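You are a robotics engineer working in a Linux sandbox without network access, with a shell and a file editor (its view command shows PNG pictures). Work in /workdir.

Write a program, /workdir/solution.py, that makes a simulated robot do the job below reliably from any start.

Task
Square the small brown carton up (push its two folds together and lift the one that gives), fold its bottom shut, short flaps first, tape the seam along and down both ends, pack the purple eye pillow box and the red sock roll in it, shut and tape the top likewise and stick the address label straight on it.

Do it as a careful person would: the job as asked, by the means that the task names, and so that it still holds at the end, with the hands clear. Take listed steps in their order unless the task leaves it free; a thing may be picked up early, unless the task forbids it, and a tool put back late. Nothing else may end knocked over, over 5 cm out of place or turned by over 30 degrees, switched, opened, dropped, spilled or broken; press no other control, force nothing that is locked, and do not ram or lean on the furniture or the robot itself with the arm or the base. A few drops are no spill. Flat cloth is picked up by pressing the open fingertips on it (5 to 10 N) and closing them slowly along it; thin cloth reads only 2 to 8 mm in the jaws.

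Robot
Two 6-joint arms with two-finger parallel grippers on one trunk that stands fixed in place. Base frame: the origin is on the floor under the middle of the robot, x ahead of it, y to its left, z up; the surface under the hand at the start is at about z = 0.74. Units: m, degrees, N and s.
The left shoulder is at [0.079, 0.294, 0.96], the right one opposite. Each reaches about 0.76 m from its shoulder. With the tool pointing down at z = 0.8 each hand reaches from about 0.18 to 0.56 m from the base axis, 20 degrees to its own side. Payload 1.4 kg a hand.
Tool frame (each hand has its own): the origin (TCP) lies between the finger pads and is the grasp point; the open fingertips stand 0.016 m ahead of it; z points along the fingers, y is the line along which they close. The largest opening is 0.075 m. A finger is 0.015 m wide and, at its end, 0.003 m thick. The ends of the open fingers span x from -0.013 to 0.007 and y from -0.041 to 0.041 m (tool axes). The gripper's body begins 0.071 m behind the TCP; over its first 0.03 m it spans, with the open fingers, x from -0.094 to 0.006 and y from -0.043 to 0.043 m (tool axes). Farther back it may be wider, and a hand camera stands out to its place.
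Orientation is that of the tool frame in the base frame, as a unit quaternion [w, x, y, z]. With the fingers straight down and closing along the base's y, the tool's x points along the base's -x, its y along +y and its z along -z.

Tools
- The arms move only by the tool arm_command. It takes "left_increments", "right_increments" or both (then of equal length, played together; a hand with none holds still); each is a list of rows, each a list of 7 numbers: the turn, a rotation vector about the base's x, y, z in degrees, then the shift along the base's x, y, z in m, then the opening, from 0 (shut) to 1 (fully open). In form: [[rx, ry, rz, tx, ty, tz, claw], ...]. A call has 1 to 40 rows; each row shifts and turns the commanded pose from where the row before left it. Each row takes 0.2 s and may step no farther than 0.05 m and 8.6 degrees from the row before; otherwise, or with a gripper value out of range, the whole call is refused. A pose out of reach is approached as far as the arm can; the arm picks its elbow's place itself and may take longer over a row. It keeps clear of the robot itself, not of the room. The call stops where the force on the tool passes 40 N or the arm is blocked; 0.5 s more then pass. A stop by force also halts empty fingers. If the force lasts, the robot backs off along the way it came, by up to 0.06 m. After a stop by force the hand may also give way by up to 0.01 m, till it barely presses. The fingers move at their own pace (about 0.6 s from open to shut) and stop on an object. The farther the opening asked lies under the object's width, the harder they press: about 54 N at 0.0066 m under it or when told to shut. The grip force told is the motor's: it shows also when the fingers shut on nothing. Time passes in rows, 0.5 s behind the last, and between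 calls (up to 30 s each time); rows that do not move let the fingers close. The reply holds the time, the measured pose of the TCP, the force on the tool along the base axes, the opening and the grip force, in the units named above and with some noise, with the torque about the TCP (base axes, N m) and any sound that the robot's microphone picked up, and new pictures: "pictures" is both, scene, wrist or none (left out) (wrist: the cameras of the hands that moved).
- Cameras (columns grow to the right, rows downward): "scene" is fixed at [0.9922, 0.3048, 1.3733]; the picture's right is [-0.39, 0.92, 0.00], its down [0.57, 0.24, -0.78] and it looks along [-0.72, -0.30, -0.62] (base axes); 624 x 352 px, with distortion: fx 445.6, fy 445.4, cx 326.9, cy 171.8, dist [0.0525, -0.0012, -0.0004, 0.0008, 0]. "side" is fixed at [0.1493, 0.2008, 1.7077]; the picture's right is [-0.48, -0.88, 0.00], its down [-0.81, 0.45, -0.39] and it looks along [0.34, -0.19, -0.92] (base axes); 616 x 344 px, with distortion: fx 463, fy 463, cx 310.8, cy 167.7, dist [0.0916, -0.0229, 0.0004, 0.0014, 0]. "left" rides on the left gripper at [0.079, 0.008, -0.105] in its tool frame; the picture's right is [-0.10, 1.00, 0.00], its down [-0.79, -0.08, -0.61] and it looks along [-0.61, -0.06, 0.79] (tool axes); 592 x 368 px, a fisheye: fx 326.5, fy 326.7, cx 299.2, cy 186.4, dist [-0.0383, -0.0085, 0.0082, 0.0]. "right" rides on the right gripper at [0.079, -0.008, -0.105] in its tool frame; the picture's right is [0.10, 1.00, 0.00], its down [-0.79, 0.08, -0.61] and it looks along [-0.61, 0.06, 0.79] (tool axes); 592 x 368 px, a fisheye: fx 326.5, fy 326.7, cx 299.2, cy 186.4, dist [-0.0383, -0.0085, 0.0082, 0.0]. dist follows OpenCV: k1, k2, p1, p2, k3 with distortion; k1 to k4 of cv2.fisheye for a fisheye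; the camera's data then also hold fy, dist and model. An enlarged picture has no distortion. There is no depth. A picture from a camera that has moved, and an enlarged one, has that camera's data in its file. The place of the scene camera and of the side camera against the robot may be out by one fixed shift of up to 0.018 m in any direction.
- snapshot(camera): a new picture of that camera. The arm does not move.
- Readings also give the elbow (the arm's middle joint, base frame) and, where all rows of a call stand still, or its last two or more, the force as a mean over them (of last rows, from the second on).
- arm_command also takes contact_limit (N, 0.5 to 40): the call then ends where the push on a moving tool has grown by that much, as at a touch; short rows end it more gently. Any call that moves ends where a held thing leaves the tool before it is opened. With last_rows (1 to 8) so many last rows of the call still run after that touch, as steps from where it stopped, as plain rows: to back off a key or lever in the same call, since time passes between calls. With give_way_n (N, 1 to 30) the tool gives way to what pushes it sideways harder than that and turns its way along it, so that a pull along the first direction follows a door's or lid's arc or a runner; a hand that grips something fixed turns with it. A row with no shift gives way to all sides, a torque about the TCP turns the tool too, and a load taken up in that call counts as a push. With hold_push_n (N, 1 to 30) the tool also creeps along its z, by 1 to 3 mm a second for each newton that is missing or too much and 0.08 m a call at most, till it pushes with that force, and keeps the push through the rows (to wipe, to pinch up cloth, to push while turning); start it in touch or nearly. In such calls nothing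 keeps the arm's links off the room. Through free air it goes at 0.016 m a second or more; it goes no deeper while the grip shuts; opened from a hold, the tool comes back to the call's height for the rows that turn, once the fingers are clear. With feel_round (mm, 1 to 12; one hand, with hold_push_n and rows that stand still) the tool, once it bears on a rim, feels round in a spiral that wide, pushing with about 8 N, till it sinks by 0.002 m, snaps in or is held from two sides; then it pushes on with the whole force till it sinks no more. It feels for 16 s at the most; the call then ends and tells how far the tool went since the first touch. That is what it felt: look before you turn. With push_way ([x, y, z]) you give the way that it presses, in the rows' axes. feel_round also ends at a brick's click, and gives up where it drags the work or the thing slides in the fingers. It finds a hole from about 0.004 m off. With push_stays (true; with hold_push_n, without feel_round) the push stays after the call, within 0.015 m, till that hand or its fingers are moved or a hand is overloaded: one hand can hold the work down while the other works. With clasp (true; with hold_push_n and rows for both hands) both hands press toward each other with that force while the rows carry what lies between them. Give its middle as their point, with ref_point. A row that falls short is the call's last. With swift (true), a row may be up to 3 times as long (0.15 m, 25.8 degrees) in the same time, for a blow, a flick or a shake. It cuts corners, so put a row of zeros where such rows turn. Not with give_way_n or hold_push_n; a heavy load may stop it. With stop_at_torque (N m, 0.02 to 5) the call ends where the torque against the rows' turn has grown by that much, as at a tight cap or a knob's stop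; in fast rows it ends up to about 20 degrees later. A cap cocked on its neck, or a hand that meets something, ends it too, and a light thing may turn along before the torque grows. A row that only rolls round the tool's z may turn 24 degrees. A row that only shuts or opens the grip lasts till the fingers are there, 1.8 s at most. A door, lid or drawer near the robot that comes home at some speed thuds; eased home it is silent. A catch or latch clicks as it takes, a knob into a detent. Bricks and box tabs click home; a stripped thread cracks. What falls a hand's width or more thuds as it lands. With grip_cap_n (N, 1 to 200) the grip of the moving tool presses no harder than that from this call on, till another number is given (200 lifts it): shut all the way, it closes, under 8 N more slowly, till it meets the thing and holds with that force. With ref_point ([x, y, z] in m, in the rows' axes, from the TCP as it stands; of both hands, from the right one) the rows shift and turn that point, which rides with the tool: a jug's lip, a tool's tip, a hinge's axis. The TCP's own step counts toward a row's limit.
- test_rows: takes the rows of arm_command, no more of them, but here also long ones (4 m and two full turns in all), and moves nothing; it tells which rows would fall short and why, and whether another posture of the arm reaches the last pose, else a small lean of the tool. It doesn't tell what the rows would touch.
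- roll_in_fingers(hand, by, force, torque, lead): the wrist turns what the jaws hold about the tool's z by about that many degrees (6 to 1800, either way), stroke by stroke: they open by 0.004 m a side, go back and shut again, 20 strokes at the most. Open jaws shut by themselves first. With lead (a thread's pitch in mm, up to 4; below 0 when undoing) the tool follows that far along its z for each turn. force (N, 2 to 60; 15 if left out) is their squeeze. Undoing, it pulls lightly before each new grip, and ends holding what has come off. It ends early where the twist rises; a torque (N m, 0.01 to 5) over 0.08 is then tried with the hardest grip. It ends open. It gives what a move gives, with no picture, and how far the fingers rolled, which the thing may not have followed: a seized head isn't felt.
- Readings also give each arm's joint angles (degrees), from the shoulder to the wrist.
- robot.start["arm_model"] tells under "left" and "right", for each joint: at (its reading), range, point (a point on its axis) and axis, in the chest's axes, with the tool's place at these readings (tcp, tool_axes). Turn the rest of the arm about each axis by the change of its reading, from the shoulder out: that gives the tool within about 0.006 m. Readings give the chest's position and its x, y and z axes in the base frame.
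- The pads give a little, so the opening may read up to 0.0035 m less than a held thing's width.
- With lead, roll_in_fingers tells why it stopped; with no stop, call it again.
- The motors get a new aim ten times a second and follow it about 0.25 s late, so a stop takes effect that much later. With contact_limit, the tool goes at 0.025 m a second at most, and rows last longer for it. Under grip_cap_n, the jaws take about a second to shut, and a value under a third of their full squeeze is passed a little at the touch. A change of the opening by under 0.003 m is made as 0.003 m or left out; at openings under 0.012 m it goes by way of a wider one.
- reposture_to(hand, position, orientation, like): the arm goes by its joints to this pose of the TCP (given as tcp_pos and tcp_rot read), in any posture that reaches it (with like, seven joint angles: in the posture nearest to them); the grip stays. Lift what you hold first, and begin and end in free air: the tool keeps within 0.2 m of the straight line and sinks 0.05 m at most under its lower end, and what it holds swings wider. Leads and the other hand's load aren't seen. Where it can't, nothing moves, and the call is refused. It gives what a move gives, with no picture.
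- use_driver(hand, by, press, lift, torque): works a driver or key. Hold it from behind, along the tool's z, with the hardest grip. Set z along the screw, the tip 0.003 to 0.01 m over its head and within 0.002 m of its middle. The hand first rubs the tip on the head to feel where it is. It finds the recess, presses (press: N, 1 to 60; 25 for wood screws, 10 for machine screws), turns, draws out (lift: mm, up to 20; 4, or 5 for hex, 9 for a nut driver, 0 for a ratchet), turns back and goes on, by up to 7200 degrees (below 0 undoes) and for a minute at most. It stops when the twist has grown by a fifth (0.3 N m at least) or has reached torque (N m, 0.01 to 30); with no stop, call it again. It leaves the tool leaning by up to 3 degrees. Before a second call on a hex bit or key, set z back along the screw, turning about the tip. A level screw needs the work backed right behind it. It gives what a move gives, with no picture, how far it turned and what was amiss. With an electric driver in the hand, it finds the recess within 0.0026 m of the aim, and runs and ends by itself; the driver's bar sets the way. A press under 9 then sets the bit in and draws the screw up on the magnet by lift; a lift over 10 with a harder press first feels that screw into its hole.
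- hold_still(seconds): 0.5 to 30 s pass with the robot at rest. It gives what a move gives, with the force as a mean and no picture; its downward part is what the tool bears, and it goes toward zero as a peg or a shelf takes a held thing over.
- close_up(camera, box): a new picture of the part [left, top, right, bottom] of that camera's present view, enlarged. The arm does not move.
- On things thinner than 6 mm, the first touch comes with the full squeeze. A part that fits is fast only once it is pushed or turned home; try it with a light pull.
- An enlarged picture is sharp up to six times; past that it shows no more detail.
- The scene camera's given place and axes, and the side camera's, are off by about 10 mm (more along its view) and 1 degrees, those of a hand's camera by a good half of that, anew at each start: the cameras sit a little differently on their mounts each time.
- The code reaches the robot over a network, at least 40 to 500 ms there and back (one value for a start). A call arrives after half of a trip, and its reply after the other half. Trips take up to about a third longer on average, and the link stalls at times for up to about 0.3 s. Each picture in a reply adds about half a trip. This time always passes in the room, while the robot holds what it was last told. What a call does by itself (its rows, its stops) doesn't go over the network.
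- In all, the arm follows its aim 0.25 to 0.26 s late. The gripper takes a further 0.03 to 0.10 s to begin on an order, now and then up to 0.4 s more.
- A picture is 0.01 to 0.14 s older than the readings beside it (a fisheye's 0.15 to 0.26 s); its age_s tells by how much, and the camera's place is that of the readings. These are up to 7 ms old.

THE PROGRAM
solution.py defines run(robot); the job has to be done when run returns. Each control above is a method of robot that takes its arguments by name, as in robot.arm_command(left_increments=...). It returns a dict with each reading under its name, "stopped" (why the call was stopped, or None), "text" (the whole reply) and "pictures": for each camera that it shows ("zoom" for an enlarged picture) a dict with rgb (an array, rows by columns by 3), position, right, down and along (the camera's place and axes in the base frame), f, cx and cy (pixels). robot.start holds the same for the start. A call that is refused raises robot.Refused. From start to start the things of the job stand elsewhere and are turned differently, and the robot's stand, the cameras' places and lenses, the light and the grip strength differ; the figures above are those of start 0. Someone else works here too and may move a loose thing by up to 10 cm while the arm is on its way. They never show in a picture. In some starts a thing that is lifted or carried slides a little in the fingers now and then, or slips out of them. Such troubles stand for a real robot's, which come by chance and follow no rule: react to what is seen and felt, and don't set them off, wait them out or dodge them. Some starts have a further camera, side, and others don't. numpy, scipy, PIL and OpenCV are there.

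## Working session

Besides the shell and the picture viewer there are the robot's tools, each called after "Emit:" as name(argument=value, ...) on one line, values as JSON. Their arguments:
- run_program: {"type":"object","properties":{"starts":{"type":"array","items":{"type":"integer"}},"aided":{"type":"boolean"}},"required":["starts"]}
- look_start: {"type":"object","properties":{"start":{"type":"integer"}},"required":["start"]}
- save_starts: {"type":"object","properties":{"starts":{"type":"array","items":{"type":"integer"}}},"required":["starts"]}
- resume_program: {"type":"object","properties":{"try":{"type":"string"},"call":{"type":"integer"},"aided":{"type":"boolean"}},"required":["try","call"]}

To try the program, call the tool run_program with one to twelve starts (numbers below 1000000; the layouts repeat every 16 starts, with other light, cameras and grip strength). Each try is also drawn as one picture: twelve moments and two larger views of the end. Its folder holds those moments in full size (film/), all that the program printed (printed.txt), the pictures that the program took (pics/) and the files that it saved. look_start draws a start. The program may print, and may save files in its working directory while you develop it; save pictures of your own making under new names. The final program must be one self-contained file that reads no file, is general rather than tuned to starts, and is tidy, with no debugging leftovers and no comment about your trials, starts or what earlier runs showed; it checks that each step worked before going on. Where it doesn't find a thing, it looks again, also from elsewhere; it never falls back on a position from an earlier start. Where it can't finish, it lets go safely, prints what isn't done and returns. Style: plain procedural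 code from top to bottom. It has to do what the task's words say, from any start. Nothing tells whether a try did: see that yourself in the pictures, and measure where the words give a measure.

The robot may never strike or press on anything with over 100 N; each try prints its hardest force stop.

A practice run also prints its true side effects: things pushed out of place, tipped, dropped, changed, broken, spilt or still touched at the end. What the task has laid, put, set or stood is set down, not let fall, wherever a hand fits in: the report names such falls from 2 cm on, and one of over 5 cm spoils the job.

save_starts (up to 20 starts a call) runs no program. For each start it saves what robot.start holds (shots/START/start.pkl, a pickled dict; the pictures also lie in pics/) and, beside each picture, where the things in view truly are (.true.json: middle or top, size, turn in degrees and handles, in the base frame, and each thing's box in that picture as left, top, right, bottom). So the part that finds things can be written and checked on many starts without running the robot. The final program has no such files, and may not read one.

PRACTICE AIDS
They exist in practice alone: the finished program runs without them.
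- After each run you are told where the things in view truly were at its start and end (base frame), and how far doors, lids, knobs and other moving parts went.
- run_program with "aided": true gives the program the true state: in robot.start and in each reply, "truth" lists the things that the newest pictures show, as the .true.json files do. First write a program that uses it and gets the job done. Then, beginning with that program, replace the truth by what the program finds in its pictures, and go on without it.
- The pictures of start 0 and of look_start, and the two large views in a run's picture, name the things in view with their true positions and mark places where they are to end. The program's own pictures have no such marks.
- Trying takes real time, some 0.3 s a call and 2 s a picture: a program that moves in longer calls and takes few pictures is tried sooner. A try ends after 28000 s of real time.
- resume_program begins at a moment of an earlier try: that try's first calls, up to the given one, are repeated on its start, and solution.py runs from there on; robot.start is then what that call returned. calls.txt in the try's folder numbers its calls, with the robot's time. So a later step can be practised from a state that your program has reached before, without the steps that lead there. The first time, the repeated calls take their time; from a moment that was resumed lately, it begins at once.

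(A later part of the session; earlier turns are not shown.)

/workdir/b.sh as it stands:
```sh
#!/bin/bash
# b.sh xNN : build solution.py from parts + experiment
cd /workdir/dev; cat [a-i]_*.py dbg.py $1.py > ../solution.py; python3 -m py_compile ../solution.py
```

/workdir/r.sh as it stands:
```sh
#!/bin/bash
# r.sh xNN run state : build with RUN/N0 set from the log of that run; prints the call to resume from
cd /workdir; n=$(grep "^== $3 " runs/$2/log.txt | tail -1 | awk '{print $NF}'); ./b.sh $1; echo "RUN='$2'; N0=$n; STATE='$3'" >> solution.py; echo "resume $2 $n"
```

```bash
cd /workdir; cat dev/x53.py; ./r.sh x53 110_start89 stood; cat dev/b_move.py
```

```text
RUN=None; TRACE=1
@guarded
def run(robot):
    global follow, fold_long
    load_state(robot,RUN+'/'+STATE); S['n0']=N0
    plain=follow; long=fold_long
    def traced(ways,stages,*a,**k):
        for st in stages:
            plain(ways,[st],*a,**k)
            if st in (0,(0,0)): trace_fold(st,ways); print([(tool(h)[:3,2]@seam()[:3,:3]).round(1).tolist()+(tool(h)[:3,0]@seam()[:3,:3]).round(1).tolist() for h in ways])
            if st in globals().get('PICS',()): S['k']=S.get('k',0)+1; zoom('f%d'%S['k'],'scene',apply(seam(),(0,0,0.04)),0.17); [shot('w%d'%S['k'],h) for h in ways if h=='right']
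    def long2():
        global follow
        stage('short',lambda:0); follow=traced; long()
    fold_long=long2
    if STATE=='short': long2()
    else: shut_end()
    stage('shut1',lambda:0)
resume 110_start89 162


# ---------------------------------------------------------------- motion
# Poses are true ones in the base frame; S["errors"] turns them into what each arm reads.

S = {}
OTHER = {"left": "right", "right": "left"}
TIP = vec(0, 0, 0.013)
STIFFNESS = vec(80, 80, 80, 10, 10, 10)
STICK = vec(0.2, 0.47, 0.38, 0.45, 0.35, 0.35)
MOST_LEAD = vec(6, 6, 6, 14, 14, 10)
TRUNK = [(pose(np.eye(3), (0.02, 0, 0.845)), vec(0.14, 0.42, 0.03)), (pose(np.eye(3), (-0.02, 0, 1.1)), vec(0.04, 0.04, 0.4))]


class Trouble(Exception):
    pass


def begin(robot):
    S.clear()
    S.update(robot=robot, reply=robot.start, claw={h: 1.0 for h in SIGN}, load={h: None for h in SIGN}, held={h: None for h in SIGN},
             errors={h: np.zeros(18) for h in SIGN}, things={}, items={}, heard=[], astray=set(), brown={}, goal={}, told={}, lead={}, drag={}, push={},
             weight={h: (TIP, np.zeros(3)) for h in SIGN})
    take_stock(SIGN)


def stand(hand, errors):
    shoulder = pose(np.eye(3), (0.06, 0.3 * SIGN[hand], 0.96))
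    return shoulder @ pose(rot(np.radians(errors[6:9])), errors[9:12] / 1000) @ inv(shoulder)


def true_links(hand, q, errors=None):
    errors = S["errors"][hand] if errors is None else errors
    return stand(hand, errors) @ np.array(links(hand, q + errors[:6]))


def joints(hand, T):
    """The joint readings at which the tool truly is at T, and their margin to the limits."""
    errors = S["errors"][hand]
    q = joints_for(hand, inv(stand(hand, errors)) @ T)
    return q[0] - errors[:6], min(q[1] + 8, np.min(q[0] - errors[:6] - LOW), np.min(HIGH - q[0] + errors[:6]))


def tool(hand):
    return true_links(hand, joints_for(hand, read_pose(S["reply"], hand))[0])[-1]


def at_tip(R, p, point=TIP):
    return pose(R, np.asarray(p, float) - R @ point)


def shifted(T, d):
    return pose(T[:3, :3], T[:3, 3] + np.asarray(d, float))


def backed(T, d):
    return shifted(T, -d * T[:3, 2])


def raised(hand, T, rise):
    """The pose with the fingertips higher by rise, pitched as little as the arm's reach asks."""
    across = np.cross(EZ, T[:3, 3] - (0.06, 0.3 * SIGN[hand], 0))
    ways = [at_tip(turn(across, pitch) @ T[:3, :3], apply(T, TIP) + rise * EZ) for pitch in (0, -3, 3, -6, 6, -10, 10, -15, 15)]
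    return max(ways, key=lambda W: min(joints(hand, W)[1], 6))


def between(A, B, t):
    R = rot(unrot(B[:3, :3] @ A[:3, :3].T) * t) @ A[:3, :3]
    return pose(R, A[:3, 3] + t * (B[:3, 3] - A[:3, 3]))


def gap(A, B):
    return np.linalg.norm(B[:3, 3] - A[:3, 3]), math.degrees(np.linalg.norm(unrot(B[:3, :3] @ A[:3, :3].T)))


def levers(hand, q, point):
    """For each joint, the degrees that it gives to a force at a point of the tool and to a torque."""
    frames = np.array(links(hand, q))
    axes = frames[range(6), :3, (2, 1, 1, 1, 2, 0)] * vec(-SIGN[hand], 1, 1, 1, SIGN[hand], -SIGN[hand])[:, None]
    return np.degrees(np.c_[np.cross(axes, apply(frames[6], point) - frames[:6, :3, 3]), axes] / STIFFNESS[:, None])


def strain(hand, q):
    """How far the joints' aims must run ahead for the hand to bear its load and give its push."""
    return sum((levers(hand, q, point)[:, :3] @ force for point, force in (S["weight"][hand], S["push"][hand]) if force.any()), np.zeros(6))


def mend(hands, gain=1.0):
    """Lets the joints' aims run ahead by what the soft joints trail, leaving a push as strong as it is."""
    for h in hands:
        (point, force), goal, now = S["push"][h], S["goal"][h], tool(h)
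        way = force / max(np.linalg.norm(force), 1e-9)
        trail = joints(h, shifted(goal, way * ((apply(now, point) - apply(goal, point)) @ way)))[0] - joints(h, now)[0]
        S["lead"][h] = np.clip(S["lead"][h] + gain * trail, -MOST_LEAD, MOST_LEAD)


def anchor(hand):
    """Takes the place where the hand has come to rest as its goal; its aim stays."""
    S["lead"][hand] = S["lead"][hand] + joints(hand, S["goal"][hand])[0] - joints(hand, tool(hand))[0]
    S["goal"][hand] = tool(hand)


def push(hand, force=(0, 0, 0), point=TIP):
    S["push"][hand] = (point, np.array(force, float))


def relax(hands):
    for hand in hands:
        S["lead"][hand] = np.zeros(6)
        push(hand)


def move(paths, claw=None, step=0.02, wait=0, **options):
    """Leads the hands through their lists of poses together."""
    paths = {h: (list(p) if isinstance(p, list) else [p]) for h, p in paths.items()}
    for h, c in (claw or {}).items():
        S["claw"][h] = float(np.clip(c, 0, 1))
        paths.setdefault(h, [S["goal"][h]])
    track = {h: [S["goal"][h]] for h in paths}
    for k in range(max(len(p) for p in paths.values())):
        legs = {h: (track[h][-1], p[min(k, len(p) - 1)]) for h, p in paths.items()}
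        gaps = [gap(*leg) for leg in legs.values()]
        n = max(1, math.ceil(max(max(d / step, a / min(7.5, 300 * step)) for d, a in gaps) - 1e-6))
        for h, leg in legs.items():
            track[h] += [between(*leg, (i + 1) / n) for i in range(n)]
    told = {}
    for h, poses in track.items():
        if joints(h, poses[-1])[1] < min(-2, joints(h, poses[0])[1] - 1):
            raise Trouble(f"the {h} arm does not reach")
        angles = np.array([q + strain(h, q) for q in (joints(h, T)[0] for T in poses)]) + S["lead"][h]
        fading = np.clip(1 - np.arange(len(poses)) / min(len(poses) - 1, 4), 0, 1)
        angles += fading[:, None] * (joints_for(h, S["told"][h])[0] - STICK * S["drag"][h] - angles[0])
        told[h] = [S["told"][h]]
        for last, q in zip(angles, angles[1:]):
            S["drag"][h] = np.clip(S["drag"][h] + (q - last) / 0.2, -1, 1)
            told[h].append(links(h, np.clip(q + STICK * S["drag"][h], LOW + 1, HIGH - 1))[-1])
    stopped = play(told, wait, options)
    if stopped:
        take_stock(paths)
        raise Trouble("a move was " + stopped[:100])
    S["goal"].update({h: poses[-1] for h, poses in track.items()})
    S["told"].update({h: poses[-1] for h, poses in told.items()})


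def play(told, wait, options):
    """Sends the arms' aims as rows, going on past a row that falls a little short and where only the card slid off a finger.

    Returns why it stopped, or None.
    """
    rows, legs = {h: [] for h in told}, []
    for k, ends in enumerate(zip(*(zip(poses, poses[1:]) for poses in told.values())), 1):
        n = math.ceil(max(max(d / 0.048, a / 8.4, 0.5) for d, a in (gap(A, B) for A, B in ends)))
        legs += [k] * n
        for h, (A, B) in zip(told, ends):
            rows[h] += [(np.r_[np.degrees(unrot(B[:3, :3] @ A[:3, :3].T)), B[:3, 3] - A[:3, 3]] / n).round(7).tolist() + [S["claw"][h]]] * n
    rows, legs = {h: r + [[0.0] * 6 + [S["claw"][h]]] * wait for h, r in rows.items()}, legs + legs[-1:] * wait
    k, missed = 0, 0.0
    while k < len(legs):
        S["reply"] = S["robot"].arm_command(**{h + "_increments": r[k:k + 40] for h, r in rows.items()}, **options)
        text, stopped = S["reply"]["text"], S["reply"]["stopped"]
        S["heard"] += re.findall(r"rip|snap|thud", text.partition("heard")[2])
        if stopped and ("left the tool" not in stopped or any(S["held"][h] and h + " hand" in stopped for h in told)):
            return stopped
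        if stopped:
            row = re.search(r"row (\d+)", stopped)
            leg = legs[min(k + (int(row[1]) if row else 40), len(legs)) - 1]
            return play({h: [read_pose(S["reply"], h)] + poses[leg:] for h, poses in told.items()}, wait, options)
        short = re.search(r"out of reach.*?row (\d+).*?short by ([\d.]+) m", text)
        if short:
            S["astray"] |= set(told)
            missed += float(short[2]) + 0.003
            if missed > 0.05:
                return "out of reach"
        k += int(short[1]) if short else 40
    return None


def realign(hand):
    """In free air, sets the arm's aim anew after rows that fell short."""
    position, orientation = S["told"][hand][:3, 3], np.roll(Rotation.from_matrix(S["told"][hand][:3, :3]).as_quat(), 1)
    try:
        S["reply"] = S["robot"].reposture_to(hand=hand, position=position.tolist(), orientation=orientation.tolist(),
                                             like=list(S["reply"][hand + "_joint angles"]))
        S["astray"].discard(hand)
    except S["robot"].Refused:
        pass


def take_stock(hands):
    relax(hands)
    S["goal"].update({h: tool(h) for h in hands})
    S["drag"].update({h: np.zeros(6) for h in hands})
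    S["told"].update({h: read_pose(S["reply"], h) for h in hands})


def settle(targets, tries=3, tolerance=0.002):
    """In free air, takes out what the soft joints leave between the aim and the tool."""
    for _ in range(tries):
        off = {h: T for h, T in targets.items() if max(gap(tool(h), T)[0] / tolerance, gap(tool(h), T)[1] / 1.5) > 1}
        if not off:
            break
        mend(off)
        move(off)


def hand_balls(width):
    """Balls (x, y, z, radius) that cover a hand, in its tool frame."""
    balls = [(-0.044, 0, -0.12, 0.036), (-0.044, 0, -0.165, 0.042), (0.088, 0, -0.12, 0.018),
             (0.055, 0, -0.124, 0.012), (0.025, 0, -0.127, 0.012), (0, 0, -0.128, 0.012)]
    for s in (-1, 1):
        y = s * width / 2
        balls += [(-0.001, y + s * 0.002, 0.009, 0.006), (-0.005, y + s * 0.003, -0.006, 0.01),
                  (-0.011, y + s * 0.005, -0.025, 0.015), (-0.008, y + s * 0.01, -0.05, 0.016),
                  (-0.036, y + s * 0.01, -0.05, 0.016)]
        balls += [(x, s * max(width / 2 + 0.012, 0.029), -0.08, 0.022) for x in (-0.008, -0.044, -0.08)]
    return np.array(balls)


def arm_balls(hand, q):
    frames = true_links(hand, q)
    balls = hand_balls(0.075 * S["claw"][hand])
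    if S["load"][hand] is not None:
        balls = np.vstack([balls, S["load"][hand]])
    parts = [(frames[6], balls),
             (frames[3], np.array([(0, 0, 0, 0.042), (0.03, 0, 0.04, 0.035), (0.074, 0, 0.045, 0.038)])),
             (frames[2], np.array([(0, 0, 0, 0.05)] + [(x, 0, 0.06, 0.04) for x in (0.02, 0.08, 0.14, 0.2)])),
             (frames[1], np.array([(0, 0, z, 0.045) for z in (0.07, 0.135, 0.2)]))]
    return np.vstack([np.column_stack([apply(T, b[:, :3]), b[:, 3]]) for T, b in parts])


def room(balls, slabs):
    """The least distance between balls and slabs."""
    T, half = np.array([s[0] for s in slabs]), np.array([s[1] for s in slabs])
    d = np.abs(np.einsum("sbi,sij->sbj", balls[None, :, :3] - T[:, None, :3, 3], T[:, :3, :3])) - half[:, None]
    return (np.linalg.norm(np.maximum(d, 0), axis=2) + np.minimum(d.max(2), 0) - balls[:, 3]).min()


def clearance(hand, q, skip=(), other=None):
    """How far an arm keeps from the table, the things on it, the robot's plate and the other arm."""
    balls = arm_balls(hand, q)
    slabs = list(TRUNK)
    slabs += [s for name, thing in S["things"].items() if name not in skip for s in thing]
    least = room(balls[:-3], slabs)
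    if "table" not in skip:
        least = min(least, (balls[:, 2] - balls[:, 3]).min() - TABLE)
    if "arm" not in skip:
        other = arm_balls(OTHER[hand], joints(OTHER[hand], S["goal"][OTHER[hand]])[0]) if other is None else other
        apart = np.linalg.norm(balls[:, None, :3] - other[None, :, :3], axis=2) - balls[:, None, 3] - other[None, :, 3]
        least = min(least, apart.min() - 0.01)
    return least


def route(hand, T, skip=(), spare=0.025):
    """Poses that lead the hand by its joints to T, clear of everything; None where there is no way."""
    a, b = joints(hand, S["goal"][hand])[0], joints(hand, T)[0]
    a, b = np.clip(a, LOW + 1.5, HIGH - 1.5), np.clip(b, LOW + 1.5, HIGH - 1.5)
    other = arm_balls(OTHER[hand], joints(OTHER[hand], S["goal"][OTHER[hand]])[0])
    weight = vec(1, 1, 0.9, 0.5, 0.4, 0.25)
    ends = [(q, clearance(hand, q, skip, other) - 0.002) for q in (a, b)]

    def free(q):
        need = min([spare] + [c + 0.0012 * np.linalg.norm((q - e) * weight) for e, c in ends])
        return clearance(hand, q, skip, other) >= need

    def line(p, q):
        n = max(1, math.ceil(np.linalg.norm((q - p) * weight) / 2.5))
        return [p + (q - p) * (k + 1) / n for k in range(n)]

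    def open_line(p, q):
        points = line(p, q)
        return all(free(x) for k in (4, 2, 1, 3, 0) for x in points[k::5])

    way = [a, b]
    if not open_line(a, b):
        chance = np.random.default_rng(0)
        trees = [[(a, None)], [(b, None)]]
        for k in range(1500):
            side = k % 2
            centre = (a, b, (a + b) / 2 - (0, 25, 10, 0, 0, 0))[chance.integers(3)]
            q = np.clip(centre + chance.normal(size=6) * chance.uniform(3, 30) / weight ** 0.7, LOW + 5, HIGH - 5)
            q[2] = max(q[2], 35)
            near = [min(t, key=lambda node: np.linalg.norm((node[0] - q) * weight)) for t in trees]
            if not free(q) or not open_line(near[side][0], q):
                continue
            trees[side].append((q, near[side]))
            if open_line(q, near[1 - side][0]):
                way = [q]
                while near[0]:
                    way, near[0] = [near[0][0]] + way, near[0][1]
                while near[1]:
                    way, near[1] = way + [near[1][0]], near[1][1]
                break
        else:
            return None
        for _ in range(25):
            i, j = sorted(chance.uniform(0, len(way) - 1, 2))
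            p, q = (way[int(t)] + (way[int(t) + 1] - way[int(t)]) * (t % 1) for t in (i, j))
            if int(i) != int(j) and open_line(p, q):
                way = way[:int(i) + 1] + [p, q] + way[int(j) + 1:]
    points = [x for p, q in zip(way, way[1:]) for x in line(p, q)]
    poses, last = [], S["goal"][hand]
    for P, following in zip(*(lambda c: (c, c[1:]))([true_links(hand, q)[-1] for q in points])):
        d, angle = gap(last, following)
        if d > 0.04 or angle > 7.4:
            poses.append(P)
            last = P
    return poses + [T]


def travel(hand, T, claw=None, skip=(), step=0.04, exact=False):
    if claw is not None:
        S["claw"][hand], claw = max(claw, S["claw"][hand]), {hand: claw}
    poses = route(hand, T, skip) or route(hand, T, skip, 0.008)
    if poses is None:
        raise Trouble(f"the {hand} arm finds no clear way")
    relax([hand])
    move({hand: poses}, claw, step)
    if hand in S["astray"]:
        realign(hand)
    settle({hand: T}, *((3, 0.002) if exact else (1, 0.012)))


def reach(hand, T, claw=None, skip=()):
    """Travels to T; where things are near, by way of a pose over it from which the hand comes down slowly."""
    over = shifted(T, 0.05 * EZ)
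    if clearance(hand, joints(hand, T)[0], ("carton", "arm")) < 0.05 and joints(hand, over)[1] > 4:
        travel(hand, over, claw, skip)
        move({hand: T}, step=0.012)
    else:
        travel(hand, T, claw, skip)
```

Emit:
resume_program(try="110_start89", call=162, aided=true)

```text
start 89: the program ran to its end; ended at 412 s after 123 calls; force stops 0; side effects: none; picture: runs/112_start89/film.png
truly, at the start (base frame, m): small brown carton middle [0.366, 0.178, 0.742], turned -90.0 degrees; purple eye pillow box middle [0.371, 0.389, 0.758], turned 14.0 degrees; small brown carton inside top [0.322, 0.178, 0.818], turned -90.0 degrees; red sock roll middle [0.389, -0.138, 0.76], turned -99.0 degrees; address label middle [0.502, 0.436, 0.815], turned -90.0 degrees; small brown carton back bottom flap middle [0.277, 0.028, 0.751], turned to 0.0 degrees (shut 90.0, open 0.0); small brown carton back wall middle [0.366, 0.028, 0.751], turned to 178.0 degrees (shut 90.0, open 0.0); small brown carton back top flap middle [0.454, 0.028, 0.751], turned to 0.0 degrees (shut 90.0, open 0.0); label feeder middle [0.528, 0.436, 0.777], turned -90.0 degrees; small brown carton front bottom flap middle [0.277, 0.178, 0.742], turned to 0.0 degrees (shut 90.0, open 0.0); small brown carton left bottom flap middle [0.281, 0.213, 0.748], turned to 0.0 degrees (shut 90.0, open 0.0); small brown carton left wall middle [0.366, 0.213, 0.748], turned to 2.0 degrees (shut 90.0, open 0.0); small brown carton left top flap middle [0.451, 0.213, 0.748], turned to 0.0 degrees (shut 90.0, open 0.0); small brown carton front top flap middle [0.455, 0.178, 0.742], turned to 0.0 degrees (shut 90.0, open 0.0); red tape gun middle [0.483, -0.312, 0.769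], turned 26.0 degrees
truly, at the end (base frame, m): small brown carton middle [0.343, -0.2, 0.866], turned -45.0 degrees; purple eye pillow box middle [0.371, 0.389, 0.758], turned 14.0 degrees; small brown carton inside top [0.397, -0.146, 0.911], turned -45.0 degrees; red sock roll middle [0.342, -0.319, 0.76], turned -98.0 degrees; address label middle [0.502, 0.436, 0.815], turned -90.0 degrees; small brown carton front bottom flap middle [0.365, -0.178, 0.94], turned to 53.2 degrees (shut 90.0, open 0.0); small brown carton left bottom flap middle [0.347, -0.097, 0.913], turned to 89.6 degrees (shut 90.0, open 0.0); small brown carton back bottom flap middle [0.456, -0.097, 0.955], turned to 1.5 degrees (shut 90.0, open 0.0); small brown carton left wall middle [0.321, -0.069, 0.866], turned to 87.4 degrees (shut 90.0, open 0.0); small brown carton right bottom flap middle [0.453, -0.199, 0.913], turned to 90.3 degrees (shut 90.0, open 0.0); small brown carton back wall middle [0.457, -0.096, 0.866], turned to 92.6 degrees (shut 90.0, open 0.0); small brown carton right wall middle [0.479, -0.227, 0.866], turned to 87.4 degrees (shut 90.0, open 0.0); small brown carton left top flap middle [0.322, -0.069, 0.781], turned to 1.3 degrees (shut 90.0, open 0.0); small brown carton front top flap middle [0.347, -0.196, 0.777], turned to 8.1 degrees (shut 90.0, open 0.0); small brown carton back top flap middle [0.457, -0.096, 0.778], turned to 0.0 degrees (shut 90.0, open 0.0); small brown carton right top flap middle [0.479, -0.227, 0.781], turned to 0.0 degrees (shut 90.0, open 0.0)
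truly, parts that move: small brown carton back bottom flap turns from 90 (shut) to 0 (open) degrees: 0 at the start, -1.9 to 12.1 on the way, 1.5 at the end; small brown carton back wall turns from 90 (shut) to 0 (open) degrees: 178 at the start, 84.5 to 178 on the way, 92.6 at the end; small brown carton back top flap turns from 90 (shut) to 0 (open) degrees: 0 at the start, -0.1 to 3.4 on the way, 0 at the end; small brown carton front bottom flap turns from 90 (shut) to 0 (open) degrees: 0 at the start, -2.8 to 90.3 on the way, 53.2 at the end; small brown carton left bottom flap turns from 90 (shut) to 0 (open) degrees: 0 at the start, 0 to 152.5 on the way, 89.6 at the end; small brown carton left wall turns from 90 (shut) to 0 (open) degrees: 2 at the start, 2 to 95.5 on the way, 87.4 at the end; small brown carton left top flap turns from 90 (shut) to 0 (open) degrees: 0 at the start, 0 to 1.3 on the way, 1.3 at the end; small brown carton front top flap turns from 90 (shut) to 0 (open) degrees: 0 at the start, -0.8 to 18.4 on the way, 8.1 at the end
```

```bash
cd /workdir; cat runs/112_start89/log.txt | cut -c1-220 | tail -60; cat dev/dbg.py
```

```text
6 see t 303 mid [ 0.423 -0.118  0.867] hd 46.3 sk 82.0 sh 0.57 [ 0 -6  0  3] | off [ 6 -1  0] 4.2 sk 86 [0 0 1 0]
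  rated 0.88
7 see t 350 mid [ 0.424 -0.122  0.867] hd 43.9 sk 87.9 sh 0.79 [ 0 96  0 99] | off [0 0 0] 0.7 sk 87 [ 0 98 -1 98]
== short t 350 real 0 call 197
  rated 1.07
(0, 12, 2.7) C [1 0 0] 44.7 [ 7 94  4 95] [0 1] 1 l [ -1 -81  38] e[3 3 3] r [ 3 73 53] e[ 0  2 -2]
(10, 22, 2.9) C [ 1 -5  0] 44.7 [ 9 94  7 93] [0 1] 0 l [ -5 -78  39] e[-2  2  4] r [ 4 72 48] e[ 1  7 -7]
(17, 29, 3.6) C [ 1 -6  0] 44.6 [13 94  9 93] [0 2] 0 l [ -4 -77  37] e[-1  2  2] r [ 4 69 47] e[ 1  9 -4]
(22, 34, 4.6) C [ 0 -7  0] 44.6 [16 94 10 93] [0 3] 0 l [ -3 -76  35] e[0 2 0] r [ 4 66 47] e[ 1 10 -2]
(26, 38, 5.7) C [ 1 -8  0] 44.8 [20 94 11 92] [0 3] 0 l [ -3 -74  38] e[0 3 4] r [ 4 62 47] e[ 1  9 -1]
(31, 43, 6.7) C [ 0 -9  0] 44.9 [26 94 12 92] [0 3] 0 l [ -3 -73  37] e[0 3 2] r [ 3 56 46] e[0 7 1]
(37, 49, 7.5) C [ 0 -8  0] 44.9 [34 89 12 90] [0 3] 0 l [ -3 -73  37] e[0 3 2] r [ 4 50 42] e[0 5 2]
(45, 57, 8.2) C [ 0 -8  0] 44.9 [42 89 12 90] [0 3] 0 l [ -3 -73  37] e[0 3 2] r [ 4 44 38] e[0 4 3]
(52, 64, 8.8) C [ 0 -8  0] 44.9 [52 89 11 90] [0 3] 0 l [ -3 -75  35] e[0 2 0] r [ 4 38 32] e[0 2 3]
(61, 73, 9.3) C [ 0 -8  0] 45.1 [64 89  9 90] [0 3] 0 l [ -5 -76  35] e[-2  1  0] r [ 4 32 22] e[0 1 2]
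(71, 83, 9.5) C [ 0 -7  0] 44.9 [75 89  7 90] [1 2] 0 l [ -3 -79  32] e[ 0 -1 -3] r [ 3 28 13] e[0 0 2]
('press', 12) C [ 0 -6  0] 44.9 [83 90  2 90] [1 2] 0 r [ 2 28  6] e[-1  1  2]
0 C [ 0 -6  0] 44.9 [83 90  2 90] [1 2] 0 l [ -6 -83  47] e[-2 -7 -7]
[[-0.5, 0.5, -0.7, -0.0, 0.8, 0.6]]
('press', 19) C [ 0 -5  0] 44.9 [89 90  2 90] [2 1] 0 r [ 3 27  2] e[ 0  2 -3]
(0, 12, 2.7) C [ 0 -4  0] 44.9 [90 90  9 90] [2 1] 0 l [ -6 -74  51] e[-2 -7 -1] r [ 3 25  1] e[ 1 -1  0]
(4, 16, 3.7) C [0 0 0] 44.9 [90 90 12 90] [4 1] -1 l [ -3 -71  50] e[ 1 -4  0] r [ 3 19  1] e[ 0 -3  0]
(12, 24, 4.3) C [0 4 1] 44.9 [90 90 12 90] [6 1] -1 l [ -5 -71  46] e[-2 -6 -1] r [ 3 15  1] e[ 0 -4  0]
(18, 30, 5.3) C [ 0 13  2] 44.9 [90 90 12 90] [9 1] -3 l [ -4 -74  36] e[ 0 -3 -4] r [2 5 1] e[ 0 -5  1]
(28, 40, 5.5) C [ 0 18  2] 44.9 [90 90 10 90] [12  1] -3 l [ -3 -76  26] e[ 1 -8 -9] r [2 1 0] e[-1 -4  1]
(37, 49, 5.9) C [ 0 24  0] 45.0 [90 90  8 90] [17  1] -3 l [ -1 -78  18] e[  2 -10 -13] r [2 0 0] e[-1  2 -1]
(51, 63, 5.6) C [ 0 25  0] 45.0 [90 90  6 90] [17  1] -3 l [ -2 -79  10] e[  1 -16 -10] r [1 1 0] e[-1  3 -2]
(61, 73, 5.9) C [ 0 27  0] 44.9 [90 90  4 90] [17  1] -4 l [ -4 -80   1] e[  0 -17  -9] r [2 0 0] e[-1  5 -1]
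(75, 87, 5.6) C [ 2 42 -2] 45.4 [90 90  2 90] [18  1] -1 l [ -4 -82  -5] e[  4  -4 -11] r [ 1 -3  0] e[ 1 16 -3]
('press', 14) C [ 2 42 -2] 45.3 [90 90  2 90] [18  0] -1 l [ -2 -82  -8] e[  5  -3 -12] r [ 2 -4  0] e[ 2 16 -3]
off C [ 2 42 -1] 44.8 [90 90  2 90] [9 0] 0 l [ -4 -85  -5] e[-3 -4  3] r [ 1 -2  2] e[-1  1  3]
8 see t 412 mid [ 0.391 -0.148  0.867] hd 44.7 sk 84.6 sh 0.68 [51 90  3 90] | off [-3  1  1] 0.4 sk 87 [53 90  2 90]
TROUBLE the long flaps do not stay over the short ones [('shut_end', 1923)]


# ---- development helpers
import pickle, time
from PIL import Image
np.set_printoptions(precision=4, suppress=True, linewidth=200)
def shot(name, cam, box=None):
    r = S['robot'].snapshot(camera=cam) if box is None else S['robot'].close_up(camera=cam, box=[int(b) for b in box])
    p = dict(list(r['pictures'].values())[0])
    Image.fromarray(p['rgb']).save(f'z_{name}.png')
    S['truth'] = r.get('truth')
    pickle.dump(dict(pic=p, reply={k: v for k, v in S['reply'].items() if k != 'pictures'}, truth=r.get('truth')), open(f'z_{name}.pkl', 'wb'))
    return p
def cam0(cam):
    if 'cams' not in S: S['cams'] = {}
    if cam not in S['cams']:
        S['cams'][cam] = S['robot'].start.get('pictures', {}).get(cam) or S['robot'].snapshot(camera=cam)['pictures'][cam]
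    return S['cams'][cam]
def zoom(name, cam, centre, half):
    p = cam0(cam); T = camera_pose(p)
    c = project(p, T, np.array(centre, float)); h = half * p['f'] / np.linalg.norm(np.array(centre) - T[:3, 3])
    H, W = p['rgb'].shape[:2]
    return shot(name, cam, [max(0, c[0] - h), max(0, c[1] - h), min(W, c[0] + h), min(H, c[1] + h)])
def truth(name):
    for t in S.get('truth') or []:
        if t['name'].endswith(name): return t
def angles():
    out = []
    for t in S.get('truth') or []:
        n = t['name'].replace('small brown carton', 'C')
        if 'now' in t: out.append(''.join(w[0] for w in n.split()[1:]) + '=%.0f' % t['now'])
        elif n == 'C': out.insert(0, 'C %s yaw %s tilt %s' % (t['centre'], t['yaw'], t['tilt']))
    return ' '.join(out[:1] + sorted(out[1:]))
def say(tag, *hands):
    r = S['reply']
    for h in hands:
        M, G = tool(h), S['goal'][h]
        print(tag, h[0], 't', r['time'], 'p', M[:3, 3], 'err', ((M[:3, 3] - G[:3, 3]) * 1000).round(1), round(gap(M, G)[1], 1), 'F', r[h + '_wrist_force'], 'w', r[h + '_grip_width'], 'm %.0f' % joints(h, M)[1], (r['stopped'] or '')[:90])
def log(*a):
    with open('log.txt', 'a') as f: f.write(' '.join(str(x) for x in a) + '\n')
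print = log if not globals().get('OFFLINE') else print

def true_place():
    S['truth'] = S['robot'].start['truth']
    b = truth('back wall'); c = truth('back top flap')['centre']; a = truth('left wall')['centre']
    d = np.array(a) - b['centre']; yaw = math.degrees(math.atan2(d[1], d[0])) - 90
    m = np.array(b['centre']) + unit(d * (1, 1, 0)) * 0.075
    return vec(m[0], m[1], yaw)
def save_state(name='state'):
    pickle.dump({k: v for k, v in S.items() if k not in ('robot', 'views', 'cams')} | {'reply': {k: v for k, v in S['reply'].items() if k != 'pictures'}}, open(name + '.pkl', 'wb'))

def load_state(robot, path):
    S.clear(); S.update(pickle.load(open('/workdir/runs/' + path + '.pkl', 'rb'))); S['robot'] = Seen(robot)
    if 'left_tcp_pos' in robot.start: S['reply'] = robot.start
    S.setdefault('push', {h: (TIP, np.zeros(3)) for h in SIGN}); S.setdefault('weight', {h: (TIP, np.zeros(3)) for h in SIGN})
    S.setdefault('heard',[]); S.setdefault('astray',set()); S.setdefault('held', {h: None for h in SIGN})
    if 'drag' not in S:
        S['drag'] = {}; S['lead'] = {}; S['told'] = {}; take_stock(SIGN)
def draw_fit(v, slabs, C=None, inner=True, name=None):
    C = v['C'] if C is None else C
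    im = v['pic']['rgb'].copy(); hid = v['hidden'] > 0; im[hid] = im[hid] // 4 * 3 + np.uint8([0, 0, 50])
    e = find_edges(v, C, slabs, 3, inner)
    if e:
        for f, n, o, w in zip(e['found'], e['normal'], e['offset'], e['weight']):
            u = f - n * o; cv2.circle(im, (int(round(u[0])), int(round(u[1]))), 1, (0, 255, 0) if w > 0 and abs(o) < 1.8 else (255, 0, 0), -1)
    if name: Image.fromarray(im).save(f'z_{name}.png')
    return im
def keep_view(name, hand):
    v = look(hand); Image.fromarray(v['pic']['rgb']).save(f'z_{name}.png')
    pickle.dump(dict(pic=dict(v['pic']), C=v['C'], T=v['T'], q=v['q'], hand=hand), open(f'z_{name}.pkl', 'wb')); return v
def keep_zoom(name, hand, centre, half, aspect=0.65):
    p = cam0(hand); C = tool(hand) @ mount(hand, S['errors'][hand]); c = project(p, C, np.array(centre, float)); h = half * p['f'] / np.linalg.norm(centre - C[:3, 3])
    box = [int(x) for x in (max(0, c[0] - h), max(0, c[1] - h * aspect), min(591, c[0] + h), min(367, c[1] + h * aspect))]
    z = dict(list(S['robot'].close_up(camera=hand, box=box)['pictures'].values())[0]); Image.fromarray(z['rgb']).save(f'z_{name}.png')
    N = tool(hand) ; told = read_pose(S['reply'], hand) @ mount(hand, np.zeros(18))
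    pickle.dump(dict(pic=z, C=C @ inv(told) @ camera_pose(z), T=N, hand=hand), open(f'z_{name}.pkl', 'wb'))
ROLLER_=vec(0.141,-0.0495,0)
NAMES=['front','left','back','right']
def true_carton(tr=None, quiet=True):
    """(T, skew, flaps) from the truth of the scene and side cameras."""
    if tr is None:
        tr = []
        for cam in ('scene', 'side'):
            try: tr += S['robot'].snapshot(camera=cam).get('truth') or []
            except Exception: pass
        S['truth'] = list({t['name']: t for t in tr}.values())
    d = {t['name'].replace('small brown carton ', ''): t for t in tr}
    old = S.get('carton') or dict(T=np.eye(4), skew=90, flaps=np.zeros(8))
    skew = d['left wall']['now'] if 'left wall' in d else 180 - d['back wall']['now'] if 'back wall' in d else old['skew']
    flaps = np.array(old['flaps'], float); A, B = [], []
    names = [f'{n} {e} flap' for e in ('bottom', 'top') for n in NAMES]
    for k, n in enumerate(names):
        if n in d: flaps[k] = d[n]['now']
    sl = carton_slabs(np.eye(4), skew, flaps)
    for k, n in enumerate(names):
        if n in d:
            T, h = sl[4 + k]; A += [apply(T, (0, 0, -h[2])), T[:3, 3]]; B += [d[n]['pivot'], d[n]['centre']]
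    for k, n in ((0, 'small brown carton'), (1, 'left wall'), (2, 'back wall'), (3, 'right wall')):
        if n in d: A.append(sl[k][0][:3, 3]); B.append(d[n]['centre'])
    A, B = np.array(A), np.array(B); u, _, v = np.linalg.svd((B - B.mean(0)).T @ (A - A.mean(0)))
    R = u @ np.diag([1, 1, np.linalg.det(u @ v)]) @ v; T = pose(R, B.mean(0) - R @ A.mean(0))
    if not quiet: print('fit', np.abs(apply(T, A) - B).max().round(4), len(A))
    return dict(T=T, skew=skew, flaps=flaps)
def tell(tag):
    c = true_carton(); T = c['T']
    print(tag, 't', S['reply']['time'], 'at', T[:3, 3].round(3), 'x', T[:3, 0].round(2), 'z', T[:3, 2].round(2), 'skew', round(c['skew'], 1), c['flaps'].round(0)); return c
def true_things():
    for t in S['truth']:
        for key, name in (('tape gun', 'gun'), ('sock roll', 'sock'), ('pillow box', 'box'), ('feeder', 'feeder')):
            if t['name'].endswith(key):
                S['things'][name] = [(pose(turn(EZ, t['yaw']), t['centre']), np.array(t['size']) / 2)]
        if t['name'].endswith('address label') and t['centre'][2] < 0.82:
            S['things']['label'] = [(pose(turn(EZ, t['yaw']), t['centre']), vec(0.038, 0.057, 0.002))]
        if t['name'].endswith('leaflet'):
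            S['things']['leaflet'] = [(pose(turn(EZ, t['yaw'] + 90) @ turn(EY, 20), vec(*t['centre']) + (-0.035, 0, 0)), vec(0.012, 0.21, 0.145))]
class Spy:
    def __init__(s, robot): s.r = robot; s.start = robot.start; s.Refused = getattr(robot, 'Refused', None); s.n = 0
    def __getattr__(s, k):
        f = getattr(s.r, k)
        def g(**a):
            out = f(**a); s.n += 1
            odd = [l for l in out['text'].split('\n') if l.strip() and not l.startswith(('time:', 'left_', 'right_', 'chest ', 'left joints', 'right joints', 'stops so far'))]
            odd = [l for l in odd if not re.match(r'heard: rip\W*$', l.strip())]
            if odd and k not in ('snapshot', 'close_up'): print('  !', s.n, out.get('time'), ' | '.join(odd)[:300])
            return out
        return g
def rel(tag):
    c=tell(tag); T=c['T']
    for h in SIGN:
        M=inv(T)@tool(h); w=S['reply'][h+'_grip_width']/2
        print('    ',h[0],(apply(M,[(0.007,-w,0.015),(0.007,w,0.015)])*1000).round(0).astype(int).tolist(),'err',((tool(h)[:3,3]-S['goal'][h][:3,3])*1000).round(0),round(gap(tool(h),S['goal'][h])[1],1),'F',S['reply'][h+'_wrist_force'])
def know_carton():
    note_carton(**tell('see')); true_things()
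def rel2(tag):
    c=true_carton(); T=c['T']; s=f"{tag} z {T[2,3]:.3f} pitch {math.degrees(math.asin(-T[2,2])):.0f} yaw {math.degrees(math.asin(-T[0,0])):.0f} roll {math.degrees(math.asin(T[2,0])):.0f} sk {c['skew']:.0f}"
    for h in SIGN:
        M=inv(T)@tool(h); w=S['reply'][h+'_grip_width']/2
        s+=f" {h[0]} {(apply(M,[(0.007,-w,0.015),(0.007,w,0.015)])*1000).round(0).astype(int).ravel()} ln{math.degrees(math.acos(abs(M[0,2]))):.0f} e{((tool(h)[:3,3]-S['goal'][h][:3,3])*1000).round(0).astype(int)} F{np.round(S['reply'][h+'_wrist_force']).astype(int)}"
    print(s); return T
def dev_leaflet(): S['things']['leaflet']=[(pose(turn(EY,20),(S['mat'][0]+0.245,S['mat'][1],0.87)),vec(0.012,0.3,0.145))]; S['things'].pop('clutter',None)
def trace(stage, aims):
    if S.get('quiet'): return
    c_=true_carton(); print(np.round(stage,3),c_['T'][:3,3].round(3),round(c_['skew']),c_['flaps'].round(0),[(S['lead'][h].round(0).astype(int).tolist(),((tool(h)[:3,3]-aims[h][0][:3,3])*1000).round(0).astype(int).tolist()) for h in aims])
    if S.get('film'): zoom(S['film'],'scene',c_['T'][:3,3]+(0,0,0.08),0.14); S['film']+=1
def trace_gun(F,H,st):
    if S.get('quiet'): return
    G=inv(F)@tool('right')@inv(H); r=apply(G,ROLLER); T=S['carton']['T']; c=true_carton(); c['T']=gauge()@c['T']; t=truth('tape gun'); A=F[:3,:3]
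    print(np.round(st,3),'roller',(r*1000).round(0),'g',round(math.degrees(math.atan2(-G[0,0],-G[2,0]))),'F',(np.array(S['reply']['right_wrist_force'])@A).round(0),'C',((c['T'][:3,3]-T[:3,3])@A*1000).round(0),c['flaps'][4*upper_end():][:4].round(0),'slip',t and ((apply(inv(F)@gauge(),t['centre'])-G[:3,3])*1000).round(0))
def true_gun():
    true_carton(); t=truth('tape gun') or dict(yaw=60,centre=(0.479,-0.463,0.769)); note_gun(pose(turn(EZ,t['yaw']),t['centre']))
def peek(h,target,eye,name=None):
    best=[]
    for roll in range(0,360,20):
        z=unit(target-eye); C=pose(turn(z,roll)@aim(z,EZ+0.01*EX)@turn(EX,-14),eye); T=C@inv(mount(h,S['errors'][h])); q,m=joints(h,T)
        if m>5: best.append((min(m/20,clearance(h,q)/0.03),roll,T))
    b=max(best); travel(h,b[2],1.0); shot(name or h,h)
def lab(tag,D):
    c=true_carton(); t=truth('address label')
    print(tag,t and ((apply(inv(D),t['centre'])*1000).round(),round((t['yaw']+90-math.degrees(math.atan2(D[1,0],D[0,0]))+180)%360-180,1),t['tilt'],t['foot_top_z']),[(apply(inv(D),apply(tool(h),(0,0,0.016)))*1000).round().tolist() for h in SIGN],'C',((c['T']-S['carton']['T'])[:3,3]*1000).round())
def dump_views(name, views, **more):
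    pickle.dump(dict(views=[dict(hand=v['hand'],pic=dict(v['pic']),widths=v['widths'],other=v['other']) for v in views],state={k: v for k, v in S.items() if k not in ('robot','views','cams','reply','snaps','fresh')},**more),open(f'v_{name}.pkl','wb'))
class Seen(Spy):
    def __getattr__(s,k):
        f=Spy.__getattr__(s,k)
        def g(**a):
            out=f(**a)
            for t in out.get('truth') or []: S.setdefault('known',{})[t['name']]=t
            if k=='snapshot': S['snaps']=S.get('snaps',[])[-1:]+[out.get('truth') or []]; S['fresh']={t['name']:t for l in S['snaps'] for t in l}
            return out
        return g

def known(name):
    for k,t in S.get('known',{}).items():
        if k.endswith(name): return t
def yaw_of(T): return math.degrees(math.atan2(T[1,0],T[0,0]))
def gauge(): return S.get('gauge',np.eye(4))
def set_gauge(a):
    if not known('back wall'): return
    b = known('back wall'); d = np.array(known('left wall')['centre']) - b['centre']; m = np.array(b['centre']) + unit(d * (1, 1, 0)) * 0.075
    S['gauge']=pose(turn(EZ,a[2]),(a[0],a[1],0))@inv(pose(turn(EZ,math.degrees(math.atan2(d[1], d[0])) - 90),(m[0],m[1],0)))
    print('place',np.round(a,3),'gauge',(np.array(a[:2])-m[:2]).round(3),round(yaw_of(S['gauge']),1),'mat',S['mat'])
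def tell_item(name):
    t=known(dict(gun='tape gun',sock='sock roll',box='pillow box',label='address label')[name]); T=S['items'][name]; s=f'{name} {T[:2,3].round(3)} {yaw_of(T):.0f} {S["why"]}'
    if t:
        E=inv(gauge()@pose(turn(EZ,t['yaw']+90*(name!='gun')),t['centre']))@T; s+=f" off {(E[:3,3]*1000).round().astype(int)} {(yaw_of(E)+90)%180-90:.1f} tilt {t['tilt']}"
    print(s)
def tell_carton(views, share, target):
    c=S['carton']; s=f"see t {S['reply']['time']:.0f} mid {middle().round(3)} hd {heading(c['T']):.1f} sk {c['skew']:.1f} sh {share:.2f} {c['flaps'][4*upper_end():][:4].astype(int)}"; true=None
    if S.get('fresh'):
        try:
            true=true_carton(list(S['fresh'].values())); E=gauge()@true['T']
            s+=f" | off {((middle()-np.mean([b[0][:3,3] for b in carton_slabs(E,true['skew'],true['flaps'])[:4]],0))*1000).round().astype(int)} {gap(c['T'],E)[1]:.1f} sk {true['skew']:.0f} {true['flaps'][4*upper_end():][:4].round().astype(int)}"
        except Exception as e: s+=' no truth'
    S['seen']=S.get('seen',0)+1; print(S['seen'],s); dump_views('c%02d'%S['seen'],views,true=true)

import traceback
def stage(name, f):
    t=time.time(); f(); print('==',name,'t',round(S['reply']['time']),'real',round(time.time()-t),'call',S['robot'].n+S.get('n0',0)); save_state(name)
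def guarded(f):
    def run(robot):
        try: f(robot)
        except Trouble as e: print('TROUBLE',e,[(x.name,x.lineno) for x in traceback.extract_tb(e.__traceback__)][2:]); save_state('trouble')
        except Exception as e: print('CRASH',repr(e),[(x.name,x.line) for x in traceback.extract_tb(e.__traceback__)][-2:])
    return run

def folds(tag):
    c=true_carton(); T=gauge()@c['T']; a=math.radians(c['skew']); lf=apply(T,(0.11,-0.075,0)); rf=apply(T,(-0.11-0.15*math.cos(a),-0.075+0.15*math.sin(a),0)); A=np.array([T[:3,0]*(1,1,0),EZ])
    print(tag,'sk',round(c['skew']),'lift',round(math.degrees(math.asin(-T[2,0]))),'lf',(lf*1000).round().astype(int)[1:],'L',(A@(tip('left')-lf)*1000).round().astype(int),'R',(A@(tip('right')-rf)*1000).round().astype(int),[(A@S['reply'][h+'_wrist_force']).round().astype(int).tolist() for h in SIGN])
def trace_pack(h,T):
    if not globals().get('TRACE'): return
    F=seam(); c=true_carton(); E=gauge()@c['T']; M=tool(h); name,K=S['held'][h]; t=truth(dict(sock='sock roll',box='pillow box')[name])
    print('  aim',(apply(inv(F),T[:3,3])*1000).round(),'z',(F[:3,:3].T@T[:3,2]).round(2),'x',(F[:3,:3].T@T[:3,0]).round(2),'err',((M-T)[:3,3]@F[:3,:3]*1000).round(),round(gap(M,T)[1],1),'m',round(joints(h,T)[1]),'C',((E-S['carton']['T'])[:3,3]@F[:3,:3]*1000).round(),c['flaps'][4:].round(),'it',t and ((apply(gauge(),t['centre'])-(M@inv(K))[:3,3])@F[:3,:3]*1000).round())
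    S['k']=S.get('k',0)+1
    if S['k']>2: zoom('d%d'%S['k'],'scene',F[:3,3]+(0,0,0.08),0.17)
def tell_shift(name,view,G,x):
    S['nh']=S.get('nh',0)+1; dump_views('h%02d%s'%(S['nh'],name),[view],G=G,item=name)
    t=[t for t in (S.get('snaps') or [[]])[-1] if t['name'].endswith(dict(gun='tape gun',sock='sock roll',box='pillow box',label='address label')[name])]
    print('   shift',S['nh'],name,(x*1000).round(),S['why'],t and (apply(inv(G)@gauge(),t[0]['centre'])*1000).round())
def tell_trouble(e):
    print('RETRY t',round(S['reply']['time']),'call',S['robot'].n+S.get('n0',0),e,[x.name for x in traceback.extract_tb(e.__traceback__)][3:])
    S['nt']=S.get('nt',0)+1; save_state('trouble%d'%S['nt']); print('== trouble%d'%S['nt'],S['robot'].n+S.get('n0',0))
    if globals().get('STOP') and S['nt']>=STOP: raise KeyError('stop')
def trace_fold(st,hands):
    if not globals().get('TRACE'): return
    F=seam(); A=F[:3,:3]; T0=S['carton']['T']; c=true_carton(); E=gauge()@c['T']; Fn=E@inv(T0)@F
    print(st,'C',((Fn-F)[:3,3]@A*1000).round().astype(int),round(heading(E),1),c['flaps'][4*upper_end():][:4].round().astype(int),'' if upper_end() else c['flaps'][4::2].round().astype(int),round(math.degrees(math.asin(Fn[2,1]))),*[f"{h[0]} {(apply(inv(Fn),tip(h))*1000).round().astype(int)} e{((tip(h)-apply(S['goal'][h],TIP))@A*1000).round().astype(int)}" for h in hands])
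```

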